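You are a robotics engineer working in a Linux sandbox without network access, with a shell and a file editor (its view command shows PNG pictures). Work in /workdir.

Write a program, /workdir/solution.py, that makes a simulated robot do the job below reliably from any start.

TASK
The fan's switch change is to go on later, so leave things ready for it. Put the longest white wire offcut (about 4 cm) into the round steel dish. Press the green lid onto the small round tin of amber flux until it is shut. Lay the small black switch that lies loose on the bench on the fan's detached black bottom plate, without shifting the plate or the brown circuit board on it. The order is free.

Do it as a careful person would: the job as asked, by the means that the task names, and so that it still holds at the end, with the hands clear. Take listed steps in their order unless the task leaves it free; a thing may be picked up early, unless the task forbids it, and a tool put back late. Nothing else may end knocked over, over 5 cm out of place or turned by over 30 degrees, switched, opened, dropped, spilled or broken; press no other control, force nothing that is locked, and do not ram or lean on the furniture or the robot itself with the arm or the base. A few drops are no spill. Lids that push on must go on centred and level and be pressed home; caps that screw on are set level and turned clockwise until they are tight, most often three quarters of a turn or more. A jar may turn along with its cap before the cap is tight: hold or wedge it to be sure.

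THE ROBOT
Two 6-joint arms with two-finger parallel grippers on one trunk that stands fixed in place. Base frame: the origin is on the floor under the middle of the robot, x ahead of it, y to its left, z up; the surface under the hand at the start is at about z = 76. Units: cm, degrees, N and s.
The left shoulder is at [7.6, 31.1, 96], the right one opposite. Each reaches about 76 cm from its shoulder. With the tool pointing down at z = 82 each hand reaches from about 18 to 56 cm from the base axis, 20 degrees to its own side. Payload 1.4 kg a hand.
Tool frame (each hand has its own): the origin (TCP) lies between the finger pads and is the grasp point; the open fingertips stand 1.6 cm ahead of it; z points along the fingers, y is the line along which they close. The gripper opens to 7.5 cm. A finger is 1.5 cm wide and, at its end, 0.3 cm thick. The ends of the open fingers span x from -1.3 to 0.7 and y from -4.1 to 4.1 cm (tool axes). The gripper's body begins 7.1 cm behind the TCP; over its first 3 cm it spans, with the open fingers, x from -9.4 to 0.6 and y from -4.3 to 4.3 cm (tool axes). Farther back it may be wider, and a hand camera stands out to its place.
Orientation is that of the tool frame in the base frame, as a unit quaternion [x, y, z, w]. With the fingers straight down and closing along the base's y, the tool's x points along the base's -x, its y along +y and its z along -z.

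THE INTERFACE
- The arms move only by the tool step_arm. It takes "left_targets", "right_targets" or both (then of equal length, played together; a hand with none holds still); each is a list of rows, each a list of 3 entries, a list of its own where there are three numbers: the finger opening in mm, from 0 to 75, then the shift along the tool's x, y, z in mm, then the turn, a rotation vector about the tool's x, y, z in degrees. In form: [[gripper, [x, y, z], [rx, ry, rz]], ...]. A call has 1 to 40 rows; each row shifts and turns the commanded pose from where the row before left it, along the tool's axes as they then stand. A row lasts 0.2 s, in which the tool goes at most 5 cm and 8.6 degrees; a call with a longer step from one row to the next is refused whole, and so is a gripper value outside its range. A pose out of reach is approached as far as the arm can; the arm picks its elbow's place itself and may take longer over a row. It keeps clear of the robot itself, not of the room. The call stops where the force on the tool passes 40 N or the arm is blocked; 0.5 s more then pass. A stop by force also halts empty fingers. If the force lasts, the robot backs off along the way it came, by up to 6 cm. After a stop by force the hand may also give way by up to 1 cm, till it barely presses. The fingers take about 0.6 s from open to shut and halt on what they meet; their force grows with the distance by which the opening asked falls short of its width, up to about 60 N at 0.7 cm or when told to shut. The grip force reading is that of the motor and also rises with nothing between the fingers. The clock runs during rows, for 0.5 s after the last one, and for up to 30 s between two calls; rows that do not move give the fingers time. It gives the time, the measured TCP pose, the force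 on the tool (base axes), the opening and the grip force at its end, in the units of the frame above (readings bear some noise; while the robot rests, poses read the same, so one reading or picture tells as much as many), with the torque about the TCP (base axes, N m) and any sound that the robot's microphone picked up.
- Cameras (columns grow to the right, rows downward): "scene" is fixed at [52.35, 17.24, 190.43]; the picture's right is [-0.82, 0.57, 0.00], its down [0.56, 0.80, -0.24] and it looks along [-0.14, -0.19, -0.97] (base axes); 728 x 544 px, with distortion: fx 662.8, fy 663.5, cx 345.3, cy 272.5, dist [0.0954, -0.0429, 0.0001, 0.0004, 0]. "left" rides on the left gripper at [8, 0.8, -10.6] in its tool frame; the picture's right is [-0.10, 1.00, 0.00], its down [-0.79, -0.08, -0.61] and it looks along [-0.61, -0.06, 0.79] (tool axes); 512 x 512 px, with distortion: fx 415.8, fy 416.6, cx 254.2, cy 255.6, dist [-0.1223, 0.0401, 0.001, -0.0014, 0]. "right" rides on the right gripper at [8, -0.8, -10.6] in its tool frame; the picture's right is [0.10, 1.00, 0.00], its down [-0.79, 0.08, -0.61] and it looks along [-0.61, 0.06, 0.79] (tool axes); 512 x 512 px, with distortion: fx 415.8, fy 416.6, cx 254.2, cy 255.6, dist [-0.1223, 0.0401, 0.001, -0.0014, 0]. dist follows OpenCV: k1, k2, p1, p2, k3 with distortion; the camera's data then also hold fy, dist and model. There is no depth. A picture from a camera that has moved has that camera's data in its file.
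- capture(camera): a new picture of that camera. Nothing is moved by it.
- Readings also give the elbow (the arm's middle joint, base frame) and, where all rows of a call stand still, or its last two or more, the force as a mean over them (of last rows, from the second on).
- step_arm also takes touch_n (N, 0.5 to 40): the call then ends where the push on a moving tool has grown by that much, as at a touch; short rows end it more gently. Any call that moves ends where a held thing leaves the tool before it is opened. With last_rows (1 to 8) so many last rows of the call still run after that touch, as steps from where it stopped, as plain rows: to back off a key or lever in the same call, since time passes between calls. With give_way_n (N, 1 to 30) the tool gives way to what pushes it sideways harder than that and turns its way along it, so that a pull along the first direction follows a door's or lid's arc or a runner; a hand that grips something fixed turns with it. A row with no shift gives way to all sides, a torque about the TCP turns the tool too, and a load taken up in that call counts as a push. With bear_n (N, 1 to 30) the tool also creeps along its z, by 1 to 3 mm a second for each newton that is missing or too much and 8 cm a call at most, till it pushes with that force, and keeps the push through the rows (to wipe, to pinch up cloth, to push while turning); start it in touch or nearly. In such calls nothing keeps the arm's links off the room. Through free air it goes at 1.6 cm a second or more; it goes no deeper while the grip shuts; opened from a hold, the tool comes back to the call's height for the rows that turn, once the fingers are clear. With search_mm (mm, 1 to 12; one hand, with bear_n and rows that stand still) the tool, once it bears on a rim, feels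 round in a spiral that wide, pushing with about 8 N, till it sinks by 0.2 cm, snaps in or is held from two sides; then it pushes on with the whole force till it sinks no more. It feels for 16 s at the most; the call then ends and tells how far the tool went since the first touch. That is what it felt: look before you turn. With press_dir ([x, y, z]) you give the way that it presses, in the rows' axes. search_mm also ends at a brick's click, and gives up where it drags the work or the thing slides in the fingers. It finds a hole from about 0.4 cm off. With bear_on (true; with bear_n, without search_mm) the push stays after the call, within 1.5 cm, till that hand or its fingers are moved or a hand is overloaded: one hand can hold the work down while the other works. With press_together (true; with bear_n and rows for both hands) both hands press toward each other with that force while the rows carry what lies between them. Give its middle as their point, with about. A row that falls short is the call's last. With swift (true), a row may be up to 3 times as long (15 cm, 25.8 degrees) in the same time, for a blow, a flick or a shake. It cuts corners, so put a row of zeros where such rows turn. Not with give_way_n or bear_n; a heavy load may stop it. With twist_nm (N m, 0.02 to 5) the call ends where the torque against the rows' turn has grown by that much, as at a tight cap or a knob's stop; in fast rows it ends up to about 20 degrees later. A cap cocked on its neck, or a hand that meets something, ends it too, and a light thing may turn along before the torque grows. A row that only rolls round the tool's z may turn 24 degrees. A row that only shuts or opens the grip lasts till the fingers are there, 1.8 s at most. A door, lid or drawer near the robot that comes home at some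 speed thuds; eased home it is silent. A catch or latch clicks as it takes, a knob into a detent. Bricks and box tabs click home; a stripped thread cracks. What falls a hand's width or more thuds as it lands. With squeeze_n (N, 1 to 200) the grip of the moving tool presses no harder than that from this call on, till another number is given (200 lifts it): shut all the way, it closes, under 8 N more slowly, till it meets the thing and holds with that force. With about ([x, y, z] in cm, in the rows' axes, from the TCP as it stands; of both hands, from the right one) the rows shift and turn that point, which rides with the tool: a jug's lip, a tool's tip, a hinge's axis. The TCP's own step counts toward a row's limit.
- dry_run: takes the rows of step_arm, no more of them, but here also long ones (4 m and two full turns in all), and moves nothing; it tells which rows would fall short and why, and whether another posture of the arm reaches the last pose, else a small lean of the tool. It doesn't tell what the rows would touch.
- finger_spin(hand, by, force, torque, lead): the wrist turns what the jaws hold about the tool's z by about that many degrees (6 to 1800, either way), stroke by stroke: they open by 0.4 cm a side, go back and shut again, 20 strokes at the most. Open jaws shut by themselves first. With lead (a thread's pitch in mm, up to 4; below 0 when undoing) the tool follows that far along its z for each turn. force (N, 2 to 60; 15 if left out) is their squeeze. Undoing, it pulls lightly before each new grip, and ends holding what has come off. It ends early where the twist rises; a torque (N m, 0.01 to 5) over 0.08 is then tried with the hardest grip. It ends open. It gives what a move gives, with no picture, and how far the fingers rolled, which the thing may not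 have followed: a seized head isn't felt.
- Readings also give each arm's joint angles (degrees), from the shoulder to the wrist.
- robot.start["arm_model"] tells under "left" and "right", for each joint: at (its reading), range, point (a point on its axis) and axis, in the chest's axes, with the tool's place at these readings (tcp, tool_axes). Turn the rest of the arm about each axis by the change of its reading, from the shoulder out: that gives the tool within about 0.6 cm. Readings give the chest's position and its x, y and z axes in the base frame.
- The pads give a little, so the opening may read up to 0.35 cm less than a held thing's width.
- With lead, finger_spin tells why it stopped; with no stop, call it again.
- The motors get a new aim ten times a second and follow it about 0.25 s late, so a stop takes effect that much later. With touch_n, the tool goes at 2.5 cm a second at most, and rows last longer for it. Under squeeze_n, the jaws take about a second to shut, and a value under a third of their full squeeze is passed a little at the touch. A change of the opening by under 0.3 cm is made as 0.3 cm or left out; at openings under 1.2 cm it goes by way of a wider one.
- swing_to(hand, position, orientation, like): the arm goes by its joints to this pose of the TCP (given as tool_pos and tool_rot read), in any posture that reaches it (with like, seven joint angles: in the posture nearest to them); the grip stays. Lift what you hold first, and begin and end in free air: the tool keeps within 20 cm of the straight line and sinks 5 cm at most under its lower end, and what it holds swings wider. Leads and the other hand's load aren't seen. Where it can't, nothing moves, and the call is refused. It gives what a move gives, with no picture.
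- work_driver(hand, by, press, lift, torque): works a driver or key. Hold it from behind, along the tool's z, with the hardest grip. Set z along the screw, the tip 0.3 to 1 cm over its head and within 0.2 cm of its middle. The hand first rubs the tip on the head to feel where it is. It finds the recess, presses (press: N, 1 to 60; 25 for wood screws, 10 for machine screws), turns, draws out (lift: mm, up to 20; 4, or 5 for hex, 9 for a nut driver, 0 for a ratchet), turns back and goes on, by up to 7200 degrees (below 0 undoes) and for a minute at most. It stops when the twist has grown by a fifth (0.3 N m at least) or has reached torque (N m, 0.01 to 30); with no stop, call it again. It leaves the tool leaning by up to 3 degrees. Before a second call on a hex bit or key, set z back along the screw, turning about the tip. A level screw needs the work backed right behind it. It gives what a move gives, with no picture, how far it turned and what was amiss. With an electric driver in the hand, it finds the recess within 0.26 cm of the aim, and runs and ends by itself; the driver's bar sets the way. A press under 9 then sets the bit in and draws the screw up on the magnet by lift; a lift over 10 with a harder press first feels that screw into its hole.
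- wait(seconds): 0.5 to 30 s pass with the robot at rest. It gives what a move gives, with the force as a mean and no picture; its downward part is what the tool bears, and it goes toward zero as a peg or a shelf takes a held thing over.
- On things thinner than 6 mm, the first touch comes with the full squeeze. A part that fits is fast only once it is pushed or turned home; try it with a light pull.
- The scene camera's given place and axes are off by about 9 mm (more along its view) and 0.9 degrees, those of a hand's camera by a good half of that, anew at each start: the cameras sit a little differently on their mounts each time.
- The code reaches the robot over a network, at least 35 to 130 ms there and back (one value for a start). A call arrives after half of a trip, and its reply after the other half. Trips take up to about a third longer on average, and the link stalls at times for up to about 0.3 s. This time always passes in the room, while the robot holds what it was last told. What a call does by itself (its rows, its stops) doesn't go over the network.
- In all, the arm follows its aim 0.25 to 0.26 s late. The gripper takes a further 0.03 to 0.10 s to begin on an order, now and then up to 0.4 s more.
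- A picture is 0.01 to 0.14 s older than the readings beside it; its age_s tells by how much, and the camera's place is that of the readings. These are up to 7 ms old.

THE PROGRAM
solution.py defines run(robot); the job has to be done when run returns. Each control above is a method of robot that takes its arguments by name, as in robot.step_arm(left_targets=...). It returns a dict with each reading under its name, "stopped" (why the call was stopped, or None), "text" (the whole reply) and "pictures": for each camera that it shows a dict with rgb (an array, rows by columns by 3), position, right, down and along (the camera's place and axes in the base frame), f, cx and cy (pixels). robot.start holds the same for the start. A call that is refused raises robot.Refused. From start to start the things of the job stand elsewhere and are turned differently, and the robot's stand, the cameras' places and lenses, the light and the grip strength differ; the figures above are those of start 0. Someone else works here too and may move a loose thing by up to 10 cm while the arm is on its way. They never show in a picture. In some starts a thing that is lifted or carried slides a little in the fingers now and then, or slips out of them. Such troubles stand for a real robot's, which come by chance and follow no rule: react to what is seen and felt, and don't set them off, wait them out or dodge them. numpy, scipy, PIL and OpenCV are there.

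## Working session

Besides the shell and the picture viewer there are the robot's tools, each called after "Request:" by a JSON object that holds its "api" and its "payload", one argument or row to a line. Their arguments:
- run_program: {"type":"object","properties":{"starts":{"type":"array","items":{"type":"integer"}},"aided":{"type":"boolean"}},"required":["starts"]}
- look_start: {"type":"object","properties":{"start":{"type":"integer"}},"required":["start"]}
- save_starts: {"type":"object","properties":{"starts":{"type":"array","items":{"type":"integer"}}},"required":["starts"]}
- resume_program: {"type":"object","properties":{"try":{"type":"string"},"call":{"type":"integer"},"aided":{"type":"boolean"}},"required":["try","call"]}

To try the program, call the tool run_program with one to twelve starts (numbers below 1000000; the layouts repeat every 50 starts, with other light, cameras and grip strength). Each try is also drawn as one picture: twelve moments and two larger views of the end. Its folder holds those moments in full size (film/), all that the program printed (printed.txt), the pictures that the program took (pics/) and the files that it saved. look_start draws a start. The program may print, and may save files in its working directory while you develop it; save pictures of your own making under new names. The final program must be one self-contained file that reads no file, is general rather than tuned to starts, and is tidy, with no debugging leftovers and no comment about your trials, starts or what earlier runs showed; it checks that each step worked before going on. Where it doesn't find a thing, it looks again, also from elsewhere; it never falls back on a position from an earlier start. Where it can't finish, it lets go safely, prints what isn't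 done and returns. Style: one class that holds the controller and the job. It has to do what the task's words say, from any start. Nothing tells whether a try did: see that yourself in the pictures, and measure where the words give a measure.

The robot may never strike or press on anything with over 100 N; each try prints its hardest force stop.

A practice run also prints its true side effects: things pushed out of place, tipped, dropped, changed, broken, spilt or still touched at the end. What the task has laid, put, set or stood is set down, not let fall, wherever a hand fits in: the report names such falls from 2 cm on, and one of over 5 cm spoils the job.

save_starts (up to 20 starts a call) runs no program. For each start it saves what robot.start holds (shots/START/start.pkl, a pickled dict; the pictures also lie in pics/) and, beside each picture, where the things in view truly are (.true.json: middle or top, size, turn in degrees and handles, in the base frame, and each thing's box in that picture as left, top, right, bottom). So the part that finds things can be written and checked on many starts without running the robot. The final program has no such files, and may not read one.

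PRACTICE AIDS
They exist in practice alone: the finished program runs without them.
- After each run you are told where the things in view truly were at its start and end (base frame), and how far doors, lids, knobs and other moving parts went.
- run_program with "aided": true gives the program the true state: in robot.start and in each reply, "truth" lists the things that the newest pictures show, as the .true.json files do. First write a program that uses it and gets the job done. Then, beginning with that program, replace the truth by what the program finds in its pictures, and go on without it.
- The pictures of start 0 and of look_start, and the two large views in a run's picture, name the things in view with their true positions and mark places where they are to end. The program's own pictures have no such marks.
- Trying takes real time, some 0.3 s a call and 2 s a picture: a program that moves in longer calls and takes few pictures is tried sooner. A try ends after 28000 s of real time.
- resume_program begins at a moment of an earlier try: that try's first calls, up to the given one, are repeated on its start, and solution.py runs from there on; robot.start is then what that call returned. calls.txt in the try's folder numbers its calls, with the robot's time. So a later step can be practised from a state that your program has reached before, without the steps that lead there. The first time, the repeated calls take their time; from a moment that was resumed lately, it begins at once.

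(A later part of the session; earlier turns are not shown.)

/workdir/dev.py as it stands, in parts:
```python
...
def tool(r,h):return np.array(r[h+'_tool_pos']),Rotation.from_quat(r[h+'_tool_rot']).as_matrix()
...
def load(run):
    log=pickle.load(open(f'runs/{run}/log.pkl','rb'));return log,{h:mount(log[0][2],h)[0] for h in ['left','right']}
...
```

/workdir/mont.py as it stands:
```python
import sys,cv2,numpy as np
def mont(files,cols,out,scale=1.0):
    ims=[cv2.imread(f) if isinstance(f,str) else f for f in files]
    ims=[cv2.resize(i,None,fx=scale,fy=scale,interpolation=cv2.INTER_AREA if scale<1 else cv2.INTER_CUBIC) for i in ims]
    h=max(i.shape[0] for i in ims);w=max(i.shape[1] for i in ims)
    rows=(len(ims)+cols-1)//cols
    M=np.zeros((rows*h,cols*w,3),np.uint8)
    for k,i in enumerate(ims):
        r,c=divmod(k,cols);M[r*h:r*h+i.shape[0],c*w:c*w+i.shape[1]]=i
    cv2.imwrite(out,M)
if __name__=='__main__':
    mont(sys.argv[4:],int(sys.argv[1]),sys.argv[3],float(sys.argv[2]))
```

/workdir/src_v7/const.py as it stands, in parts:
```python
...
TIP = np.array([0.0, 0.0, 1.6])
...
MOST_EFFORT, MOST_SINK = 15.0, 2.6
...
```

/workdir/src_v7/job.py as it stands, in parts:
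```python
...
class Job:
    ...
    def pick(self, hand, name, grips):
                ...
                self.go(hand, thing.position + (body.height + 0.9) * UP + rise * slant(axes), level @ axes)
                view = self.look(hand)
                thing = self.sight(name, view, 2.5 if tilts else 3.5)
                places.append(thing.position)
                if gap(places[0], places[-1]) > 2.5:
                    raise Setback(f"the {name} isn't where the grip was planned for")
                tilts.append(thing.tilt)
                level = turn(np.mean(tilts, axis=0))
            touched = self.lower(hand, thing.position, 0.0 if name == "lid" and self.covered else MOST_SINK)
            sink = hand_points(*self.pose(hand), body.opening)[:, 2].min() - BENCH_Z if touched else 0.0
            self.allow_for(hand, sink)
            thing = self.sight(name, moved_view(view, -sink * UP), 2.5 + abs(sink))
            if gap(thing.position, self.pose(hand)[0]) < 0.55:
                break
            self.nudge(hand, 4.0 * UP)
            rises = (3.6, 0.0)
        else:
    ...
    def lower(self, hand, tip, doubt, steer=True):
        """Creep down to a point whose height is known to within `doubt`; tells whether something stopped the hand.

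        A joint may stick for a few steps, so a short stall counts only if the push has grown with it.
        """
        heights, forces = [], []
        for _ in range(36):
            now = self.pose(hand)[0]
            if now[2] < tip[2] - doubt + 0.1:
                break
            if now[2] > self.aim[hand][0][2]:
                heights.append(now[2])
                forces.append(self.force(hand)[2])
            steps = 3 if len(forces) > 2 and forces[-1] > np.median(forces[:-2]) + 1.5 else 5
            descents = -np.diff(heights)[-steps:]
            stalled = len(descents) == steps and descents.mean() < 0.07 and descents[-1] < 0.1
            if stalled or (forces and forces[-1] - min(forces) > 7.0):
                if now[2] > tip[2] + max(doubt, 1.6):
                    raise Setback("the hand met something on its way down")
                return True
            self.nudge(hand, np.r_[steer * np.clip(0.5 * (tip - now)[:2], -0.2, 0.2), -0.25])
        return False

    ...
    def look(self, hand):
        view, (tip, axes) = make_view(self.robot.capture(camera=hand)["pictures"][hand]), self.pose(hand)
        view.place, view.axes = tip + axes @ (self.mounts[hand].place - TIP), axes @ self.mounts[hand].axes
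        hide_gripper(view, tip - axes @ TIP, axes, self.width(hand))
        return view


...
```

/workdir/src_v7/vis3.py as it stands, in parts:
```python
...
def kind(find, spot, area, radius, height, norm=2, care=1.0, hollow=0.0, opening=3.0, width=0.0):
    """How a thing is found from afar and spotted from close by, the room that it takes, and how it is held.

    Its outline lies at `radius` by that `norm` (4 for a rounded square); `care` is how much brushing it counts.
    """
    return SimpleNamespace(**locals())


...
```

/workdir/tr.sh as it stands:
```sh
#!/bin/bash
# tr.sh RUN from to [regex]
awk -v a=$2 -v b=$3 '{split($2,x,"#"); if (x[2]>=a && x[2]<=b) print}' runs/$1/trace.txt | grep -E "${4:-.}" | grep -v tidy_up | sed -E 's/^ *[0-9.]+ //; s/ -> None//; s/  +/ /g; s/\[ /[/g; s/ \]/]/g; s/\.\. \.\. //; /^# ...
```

```bash
cd /workdir && cat t61.py
```

```text
from dev import *
import sys
def vec(s): return np.array([float(x) for x in s.split()])
for run in sys.argv[1:]:
    log=pickle.load(open(f'runs/{run}/log.pkl','rb'))
    for i,l in calls(run,r' lower .* 1\.[25]0 -> '):
        if not re.search(r'1\.20 ->|w 0\.0',l): continue
        h=re.search(r'lower (\w+)',l)[1]; tgt=vec(re.search(r'\[([^\]]*)\]',l)[1]); lag=float(re.search(r'lag (\S+)',l)[1])
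        zs=[];j=i
        while log[j][0]=='step_arm' and len(log[j][1][h+'_targets'])==1 and len(zs)<18:
            p,R=tool(log[j][2],h); zs.append(((p+R@TIP)[2]-tgt[2],log[j][2][h+'_wrist_force'][2])); j-=1
        zs=np.array(zs[::-1]); print(run,i,l[-40:].strip()); print('  z',zs[:,0]); print('  lag',zs[:,0]-(zs[-1,0]-lag+0.25*np.arange(len(zs))[::-1])); print('  F',zs[:,1],np.array(log[i][2][h+'_joint angles']))
```

```bash
cd /workdir && ./tr.sh 039_start157 76 90; ./tr.sh 039_start157 155 173; cat > t68.py <<'EOF'
from dev import *
import sys
log=pickle.load(open('runs/039_start157/log.pkl','rb'))
for a,b in ((76,88),(156,171),(210,226)):
    for j in range(a,b):
        if log[j][0]!='step_arm' or 'left_targets' not in log[j][1]: print(j,log[j][0]); continue
        p,R=tool(log[j][2],'left'); print(j,len(log[j][1]['left_targets']),np.round(p+R@TIP,2),np.array(log[j][2]['left_wrist_force']),np.array(log[j][2]['left_torque']),np.array(log[j][2]['left_joint angles']))
    print()
EOF
python3 t68.py
```

```text
#76 sight lid view 3.50 -> [24.28 -15.62 78.53] y0 s1.00 t[-2.68 -1.47] TRUE [25.5, -12.8, 76.4] y66.0 t0
#78 sight lid view 2.50 -> [24.21 -15.34 78.42] y0 s1.00 t[-2.16 -1.34] TRUE [25.5, -12.8, 76.4] y66.0 t0
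#80 sight lid view 2.50 -> [24.17 -15.25 78.35] y0 s1.00 t[-2.8 -1.48] TRUE [25.5, -12.8, 76.4] y66.0 t0
#86 lower left [24.17 -15.25 78.35] 2.60 -> True tip [24.24 -15.26 80.14] lag 1.51 w 7.49 F 1.0 sink 0.00
#86 sight lid view 6.38 -> [24.17 -15.25 74.47] y0 s1.00 t[-2.83 -1.49] TRUE [25.5, -12.8, 76.4] y66.0 t0
#90 XX pick Setback("the lid didn't stay in the fingers")
#155 sight lid view 7.00 -> [24.45 -15.49 78.81] y0 s0.83 t[-4.3 -3.03] TRUE [25.5, -12.8, 76.4] y66.0 t0
#155 choose left lid [24.45 -15.49 78.81] -> <-98,9,4>
#157 sight lid view 3.50 -> [24.29 -15.74 78.49] y0 s1.00 t[-2.4 -1.91] TRUE [25.5, -12.8, 76.4] y66.0 t0
#159 sight lid view 2.50 -> [24.19 -15.43 78.42] y0 s1.00 t[-1.86 -1.37] TRUE [25.5, -12.8, 76.4] y66.0 t0
#161 sight lid view 2.50 -> [24.18 -15.29 78.41] y0 s1.00 t[-1.42 -1.11] TRUE [25.5, -12.8, 76.4] y66.0 t0
#169 lower left [24.18 -15.29 78.41] 2.60 -> True tip [24.26 -15.54 80.5] lag 2.38 w 7.49 F 2.2 sink 0.00
#169 sight lid view 6.73 -> [24.18 -15.29 74.18] y0 s1.00 t[-1.44 -1.13] TRUE [25.5, -12.8, 76.4] y66.0 t0
#173 XX pick Setback("the lid didn't stay in the fingers")
76 capture
77 3 [ 24.47 -15.25  80.91] [-2.   5.5  1.3] [ 0.   -0.01  0.01] [ 69.6  57.3   0.   54.2  60.7  88.3 -28.1]
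78 capture
79 2 [ 24.46 -15.4   78.97] [ 0.9 -2.   2.1] [0.09 0.06 0.01] [ 69.7  58.5   0.   56.3  57.2  88.3 -28. ]
80 capture
81 1 [ 24.34 -15.24  78.54] [0.6 0.2 1.3] [ 0.04 -0.01  0.01] [ 69.7  58.6   0.   57.3  56.5  88.3 -28. ]
82 1 [ 24.29 -15.4   78.49] [0.5 0.  1.6] [0.08 0.   0.01] [ 69.8  58.6   0.   57.3  56.1  88.3 -28. ]
83 1 [ 24.25 -15.27  78.25] [ 0.2 -0.2  1.6] [ 0.09  0.   -0.01] [ 69.8  58.6   0.   57.8  55.8  88.3 -28. ]
84 1 [ 24.25 -15.27  78.25] [0.1 0.1 0.9] [0.05 0.04 0.02] [ 69.9  58.6   0.   57.8  55.8  88.3 -28. ]
85 1 [ 24.24 -15.26  78.24] [ 0.2 -0.5  1.6] [0.09 0.02 0.01] [ 69.9  58.6   0.   57.8  55.8  88.3 -28. ]
86 1 [ 24.24 -15.26  78.24] [0.5 0.5 1. ] [0.04 0.02 0.01] [ 69.9  58.6   0.   57.8  55.8  88.3 -28. ]
87 1 [ 24.18 -15.12  78.27] [-0.7  1.6 -0.2] [-0.06 -0.02 -0.01] [ 69.9  58.6   0.   57.8  56.1  88.3 -28. ]

156 8 [ 24.88 -14.99  85.83] [-4.  12.3 -2.4] [-0.06 -0.05  0.02] [ 69.4  52.4   0.   52.1  65.6  89.3 -28.2]
157 capture
158 3 [ 24.7  -15.42  81.74] [-2.9  7.5  0.1] [0.   0.   0.04] [ 69.6  58.1   0.   50.7  63.6  88.7 -28.2]
159 capture
160 2 [ 24.75 -15.63  79.88] [1.  0.1 2. ] [0.08 0.04 0.03] [ 69.6  58.9   0.   53.6  59.5  88.7 -28.1]
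161 capture
162 1 [ 24.36 -15.12  79.05] [-3.8 11.  -0.1] [-0.07  0.01 -0.11] [ 69.8  59.    0.   55.3  58.8  88.8 -28. ]
163 1 [ 24.23 -15.2   79.02] [-1.3  6.6  0.7] [0.04 0.01 0.01] [ 70.   59.1   0.   55.2  58.7  88.8 -27.9]
164 1 [ 24.23 -15.21  78.81] [-3.1  8.8  0.4] [ 0.02  0.02 -0.03] [ 70.   59.3   0.   55.2  58.5  88.7 -27.9]
165 1 [ 24.22 -15.39  78.66] [-1.1  5.2  1.5] [ 0.02 -0.03 -0.04] [ 70.1  59.5   0.   55.2  58.1  88.8 -27.8]
166 1 [ 24.29 -15.55  78.63] [ 2.  -2.1  1.4] [ 0.07  0.04 -0.01] [ 70.1  59.5   0.   55.3  57.6  88.7 -27.8]
167 1 [ 24.27 -15.54  78.61] [-0.2 -0.6  1.4] [0.05 0.04 0.  ] [ 70.1  59.5   0.   55.3  57.6  88.8 -27.8]
168 1 [ 24.27 -15.54  78.61] [0.1 0.  1.6] [ 0.04  0.01 -0.03] [ 70.1  59.5   0.   55.3  57.6  88.8 -27.8]
169 1 [ 24.26 -15.54  78.6 ] [0.5 0.4 2.2] [ 0.03  0.01 -0.03] [ 70.1  59.5   0.   55.3  57.6  88.8 -27.8]
170 1 [ 24.18 -15.44  78.69] [ 3.1 -5.7 -0.1] [ 0.01 -0.02 -0.1 ] [ 70.1  59.5   0.   55.3  58.   88.8 -27.8]

210 2 [ 27.46 -12.18  79.24] [-0.3 -0.2  1.5] [ 0.09 -0.02  0.03] [ 64.3  52.4   0.   67.1  51.7  86.8 -28.3]
211 capture
212 1 [ 27.28 -11.92  78.72] [0.3 0.3 1.9] [ 0.07 -0.02  0.03] [ 64.4  52.5   0.   68.3  50.8  86.8 -28.3]
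213 1 [ 27.24 -11.96  78.51] [ 1.1 -0.7  0.7] [ 0.06 -0.01 -0.01] [ 64.4  52.5   0.   68.7  50.2  86.8 -28.3]
214 1 [ 27.12 -11.84  78.18] [ 1.7 -0.9  1.2] [ 0.04 -0.02  0.  ] [ 64.5  52.5   0.   69.5  49.6  86.8 -28.3]
215 1 [ 27.15 -11.89  78.13] [-0.6  2.4  1.1] [0.09 0.   0.  ] [ 64.5  52.5   0.   69.5  49.4  86.8 -28.3]
216 1 [ 27.14 -11.97  77.91] [-0.1  0.9  1.4] [ 0.07 -0.04  0.02] [ 64.5  52.6   0.   69.9  48.6  86.8 -28.3]
217 1 [ 27.15 -11.99  77.7 ] [0.5 1.3 1.7] [0.06 0.   0.02] [ 64.6  52.7   0.   70.1  48.2  86.8 -28.2]
218 1 [ 27.15 -11.82  77.4 ] [ 2.1 -3.3  1.5] [0.05 0.03 0.02] [ 64.5  52.9   0.   70.7  47.7  86.8 -28.3]
219 1 [ 27.12 -11.92  77.19] [ 0.1 -0.7  1.3] [ 0.08 -0.01  0.02] [ 64.6  53.1   0.   70.8  47.2  86.8 -28.2]
220 1 [ 27.11 -11.85  76.85] [ 0.4 -0.7  1.2] [0.07 0.02 0.05] [ 64.5  53.2   0.   71.2  46.7  86.8 -28.3]
221 1 [ 27.1  -11.87  76.67] [-2.4  4.4  2.9] [0.05 0.05 0.02] [ 64.5  53.5   0.   71.2  46.5  86.8 -28.3]
222 1 [ 27.13 -11.86  76.57] [-0.7  1.5  4.4] [ 0.03  0.11 -0.02] [ 64.5  53.6   0.   71.3  46.3  86.8 -28.3]
223 1 [ 27.13 -11.87  76.57] [ 0.8 -0.8  4.3] [0.09 0.14 0.04] [ 64.5  53.6   0.   71.3  46.3  86.8 -28.2]
224 1 [ 27.14 -11.85  76.54] [0.8 1.8 5.4] [0.08 0.14 0.04] [ 64.5  53.7   0.   71.3  46.3  86.8 -28.3]
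225 1 [ 27.12 -11.86  76.59] [-0.8  2.4  1.6] [0.   0.   0.01] [ 64.5  53.6   0.   71.2  46.3  86.8 -28.3]
```

```bash
cd /workdir && cat t62.py; cat src/vis3.py
```

```text
from dev import *
from multiprocessing import Pool
def vec(s): return np.array([float(x) for x in s.split()])
def one(run):
    out=[]
    try: log=pickle.load(open(f'runs/{run}/log.pkl','rb'))
    except Exception: return out
    for i,l in calls(run,r' lower .* -> True'):
        h=re.search(r'lower (\w+)',l)[1]; tgt=vec(re.search(r'\[([^\]]*)\]',l)[1]); lag=float(re.search(r'lag (\S+)',l)[1]); tip=vec(re.search(r'tip \[([^\]]*)\]',l)[1])
        zs=[];j=i
        while log[j][0]=='step_arm' and len(log[j][1].get(h+'_targets',[]))==1 and len(zs)<30:
            p,R=tool(log[j][2],h); zs.append(((p+R@TIP)[2],log[j][2][h+'_wrist_force'][2])); j-=1
        zs=np.array(zs[::-1]); lags=zs[:,0]-(zs[-1,0]-lag+0.25*np.arange(len(zs))[::-1]); F=zs[lags>0,1]
        if len(F)<2: continue
        out.append((F[-1]-np.median(F[:-2] if len(F)>2 else F[:1]),F[-1]-F[-4:][0],tip[2]-tgt[2],lag,float(re.search(r' w (\S+)',l)[1]),run,i,F[-6:]))
    return out
if __name__=='__main__':
    with Pool() as P: R=sum(P.map(one,[r for r in runs('0*') if int(r[:3])>=15 and not r.startswith('038')]),[])
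    pickle.dump(R,open('low.pkl','wb'))
    A=np.array([r[:4] for r in R]); print(len(R)); print(np.percentile(A,[0,2,5,10,25,50,90],axis=0))
    for r in sorted(R,key=lambda r:r[0])[:32]: print(np.array(r[:5]),*r[5:])


# Spotting things from close by, within `half` of where they were last seen

def spot_wire(view, near, half):
    if near.tracked or near.certain:
        best = match_wire(view, near.position, half, near.yaw + (np.arange(-9, 10, 3) if near.tracked else HALF_TURN))
        return best if best.score > 0.55 else None
    return next((seen for seen in find_wire(view, near.position, half + WIRE_LENGTH / 2) if seen.score > 0.3), None)


def spot_switch(view, near, half):
    if near.tracked:
        best = match_switch(view, near.position, half, near.yaw + np.arange(-15, 16, 5))
        return best if best.score > 0.28 else None
    places = [] if near.certain else [seen.position for seen in find_switch(view, near.position, half)[:3]]
    best = max([match_switch(view, place, 2.0) for place in places]
               + [match_switch(view, near.position, half if near.certain else 2.0)], key=lambda seen: seen.score)
    return best if best.score > 0.38 else None


def spot_lid(view, near, half):
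    places = [near.position] + [seen.position for seen in find_lid(view, near.position, half + 3.0)[:2]]
    x, found = max((fit_lid(view, np.r_[place, 0, 0]) for place in places), key=lambda fit: fit[1])
    return sighting(x, 0.0, found, x[2], x[3:]) if found > 0.6 else None


def spot_tin(view, near, half):
    places = [near.position] + [seen.position for seen in find_tin(view, near.position, half)[:2]]
    fits = [fit_rim(view, np.r_[place + RIM_HEIGHT * UP, near.tilt[:2]], (1.0, 1.0, 0.6, 0.01, 0.01), (12, 8, 4, 2))
            for place in places]
    x, found = max(fits, key=lambda fit: fit[1])
    return sighting(x, 0.0, found, x[2] - RIM_HEIGHT, x[3:]) if found > 0.3 else None


def spot_dish(view, near, half):
    return next((seen for seen in find_dish(view, near.position, half) if seen.score > 0.36), None)


def spot_plate(view, near, half):
    seen = match_housing(view, near, half)
    return seen if seen.score > 0.45 else None


def kind(find, spot, area, radius, height, norm=2, care=1.0, hollow=0.0, opening=3.0, width=0.0):
    """How a thing is found from afar and spotted from close by, the room that it takes, and how it is held.

    Its outline lies at `radius` by that `norm` (4 for a rounded square); `care` is how much brushing it counts.
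    """
    return SimpleNamespace(**locals())


KINDS = {"plate": kind(find_plate, spot_plate, FAR_AREA, 10.2, 5.0, norm=4, care=2.5),
         "dish": kind(find_dish, spot_dish, FAR_AREA, 7.5, DISH_HEIGHT, hollow=5.5),
         "lid": kind(find_lid, spot_lid, NEAR_AREA, 2.9, 0.8, opening=7.5, width=5.8),
         "tin": kind(find_tin, spot_tin, NEAR_AREA, 2.7, RIM_HEIGHT, opening=6.0),
         "wire": kind(find_wire, spot_wire, NEAR_AREA, 2.0, 0.4, opening=2.0, width=0.4),
         "switch": kind(find_switch, spot_switch, NEAR_AREA, 1.8, 1.5, opening=3.2, width=1.2)}
```

```bash
cd /workdir && timeout 500 python3 t62.py 2>&1 | cut -c1-170
```

```text
722
[[-0.85 -1.8  -1.06  0.43]
 [ 0.5   0.54 -0.68  0.73]
 [ 1.5   1.2  -0.51  0.84]
 [ 2.15  1.8  -0.2   0.91]
 [ 2.8   2.6   0.03  1.06]
 [ 3.7   3.4   0.19  1.24]
 [ 6.1   5.7   0.76  1.55]]
[-0.85 -0.6   0.65  0.73  5.71] 026_start107 120 [0.6 2.1 2.  2.4 1.6 1.4]
[-0.7   1.4   0.21  1.48  5.76] 039_start157 250 [2.8 1.4 0.3 2.2 1.6 1.7]
[-0.7  -0.2   1.4   2.05  5.84] 021_start57 284 [2.9 2.3 2.8 1.7 2.1]
[-0.6  -0.6   1.55  1.07  5.74] 023_start157 96 [2.3 2.  1.9 1.8 1.4]
[-0.5   0.3   1.17  1.95  0.81] 020_start32 333 [5.8 6.  4.7 5.5 5.3 5. ]
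[-0.5  -1.8   1.31  0.81  5.85] 025_start107 143 [2.6 3.9 2.4 1.2 2.1]
[-0.45 -0.6   1.79  1.51  7.49] 039_start157 86 [1.3 1.6 1.6 0.9 1.6 1. ]
[-0.1  -0.3   1.36  0.94  5.78] 024_start7 196 [1.7 2.1 1.9 2.3 1.8]
[-0.1  -0.4   0.3   1.55  1.33] 036_start195 88 [0.8 2.4 2.6 2.4 3.7 2.2]
[ 0.05  2.1  -0.53  1.18  1.96] 019_start33 312 [2.3 2.1 2.6 5.  3.8 4.7]
[0.2  0.5  0.39 1.39 1.29] 024_start5 308 [2.2 2.  1.4 2.  2.1 1.9]
[0.2  0.2  1.1  1.61 1.33] 018_start39 85 [2.  0.8 2.5 3.5 4.1 2.7]
[0.45 0.2  0.17 1.54 0.78] 019_start31 178 [0.6 4.  2.  1.8 5.2 2.2]
[0.5  0.1  0.79 1.59 0.88] 016_start27 184 [1.2 1.4 2.7 2.6 1.4 2.8]
[ 0.5  -0.8   0.39  0.84  1.99] 018_start65 19 [1.  1.5 2.8 2.4 0.9 2. ]
[ 0.5  -1.    0.98  0.94  7.46] 021_start57 109 [1.6 0.5 2.  0.5 0.5 1. ]
[0.85 1.1  0.62 1.82 2.11] 020_start32 144 [3.9 4.4 3.9 5.8 5.7 5. ]
[0.9  0.9  0.42 1.43 1.33] 025_start107 86 [2.4 2.1 2.4 3.1 4.2 3.3]
[0.95 0.6  1.02 1.29 0.32] 016_start27 141 [1.5 2.  2.7 3.1 3.2 3.3]
[1.05 0.9  0.33 1.03 1.94] 023_start112 20 [0.  1.2 1.4 2.3 2.3 2.3]
[1.15 0.8  2.09 2.38 7.49] 039_start157 169 [0.4 1.5 1.4 1.4 1.6 2.2]
[1.2  0.8  0.65 1.22 1.33] 018_start65 216 [0.5 1.7 2.3 2.4 2.8 3.1]
[1.2  1.9  0.46 1.41 1.34] 021_start56 52 [1.5 2.2 0.8 1.9 4.2 2.7]
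[1.2  0.9  0.48 1.85 1.33] 037_start92 274 [1.9 1.6 2.2 2.4 3.8 3.1]
[1.25 1.3  0.11 0.92 0.  ] 019_start33 253 [0.9 1.8 1.7 1.8 4.1 3. ]
[1.3  2.4  0.12 1.36 7.49] 021_start57 137 [1.8 1.1 0.6 0.9 1.6 3. ]
[1.3  1.3  1.36 1.31 2.05] 020_start32 366 [1.7 3.6 4.3 3.9 4.9]
[1.35 1.2  0.28 1.55 0.88] 017_start27 178 [1.4 1.6 2.3 3.  2.5 3.5]
[1.35 1.2  0.68 1.35 1.31] 027_start64 102 [1.5 2.3 2.5 2.7 3.2 3.7]
[1.4  2.1  0.63 1.49 1.14] 019_start30 176 [0.9 2.  0.8 2.  2.6 2.9]
[1.4  2.3  0.3  1.28 7.49] 023_start157 77 [1.7 1.4 0.5 2.4 3.  2.8]
[1.4  2.8  0.3  1.25 2.01] 036_start195 21 [2.1 2.  0.6 2.4 3.6 3.4]
```

```bash
cd /workdir && python3 - <<'EOF'
import re
p='src/vis3.py'; s=open(p).read()
s=s.replace('''def kind(find, spot, area, radius, height, norm=2, care=1.0, hollow=0.0, opening=3.0, width=0.0):''','''def kind(find, spot, area, radius, height, norm=2, care=1.0, hollow=0.0, opening=3.0, width=0.0, doubt=MOST_SINK):''')
s=s.replace('''`care` is how much brushing it counts.
    """''','''`care` is how much brushing it counts;
    `doubt` is how far off its height may be after a close look.
    """''')
s=s.replace("opening=7.5, width=5.8),","opening=7.5, width=5.8, doubt=1.5),")
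open(p,'w').write(s)
p='src/job.py'; s=open(p).read()
s=s.replace('''0.0 if name == "lid" and self.covered else MOST_SINK)''','''0.0 if name == "lid" and self.covered else body.doubt)''')
s=s.replace('''                if now[2] > tip[2] + max(doubt, 1.6):
''','''                if now[2] > tip[2] + max(doubt, 1.6):
                    self.shortfalls[hand].append(self.aim[hand])
''')
open(p,'w').write(s)
EOF
diff -r src src_v7; ./build.sh dev; awk 'length>120' src/{head,const,geo,vis1,vis2,vis3,arm,job}.py
```

```text
diff -r src/job.py src_v7/job.py
455c455
<             touched = self.lower(hand, thing.position, 0.0 if name == "lid" and self.covered else body.doubt)
---
>             touched = self.lower(hand, thing.position, 0.0 if name == "lid" and self.covered else MOST_SINK)
660d659
<                     self.shortfalls[hand].append(self.aim[hand])
diff -r src/vis3.py src_v7/vis3.py
45c45
< def kind(find, spot, area, radius, height, norm=2, care=1.0, hollow=0.0, opening=3.0, width=0.0, doubt=MOST_SINK):
---
> def kind(find, spot, area, radius, height, norm=2, care=1.0, hollow=0.0, opening=3.0, width=0.0):
48,49c48
<     Its outline lies at `radius` by that `norm` (4 for a rounded square); `care` is how much brushing it counts;
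<     `doubt` is how far off its height may be after a close look.
---
>     Its outline lies at `radius` by that `norm` (4 for a rounded square); `care` is how much brushing it counts.
56c55
<          "lid": kind(find_lid, spot_lid, NEAR_AREA, 2.9, 0.8, opening=7.5, width=5.8, doubt=1.5),
---
>          "lid": kind(find_lid, spot_lid, NEAR_AREA, 2.9, 0.8, opening=7.5, width=5.8),
```

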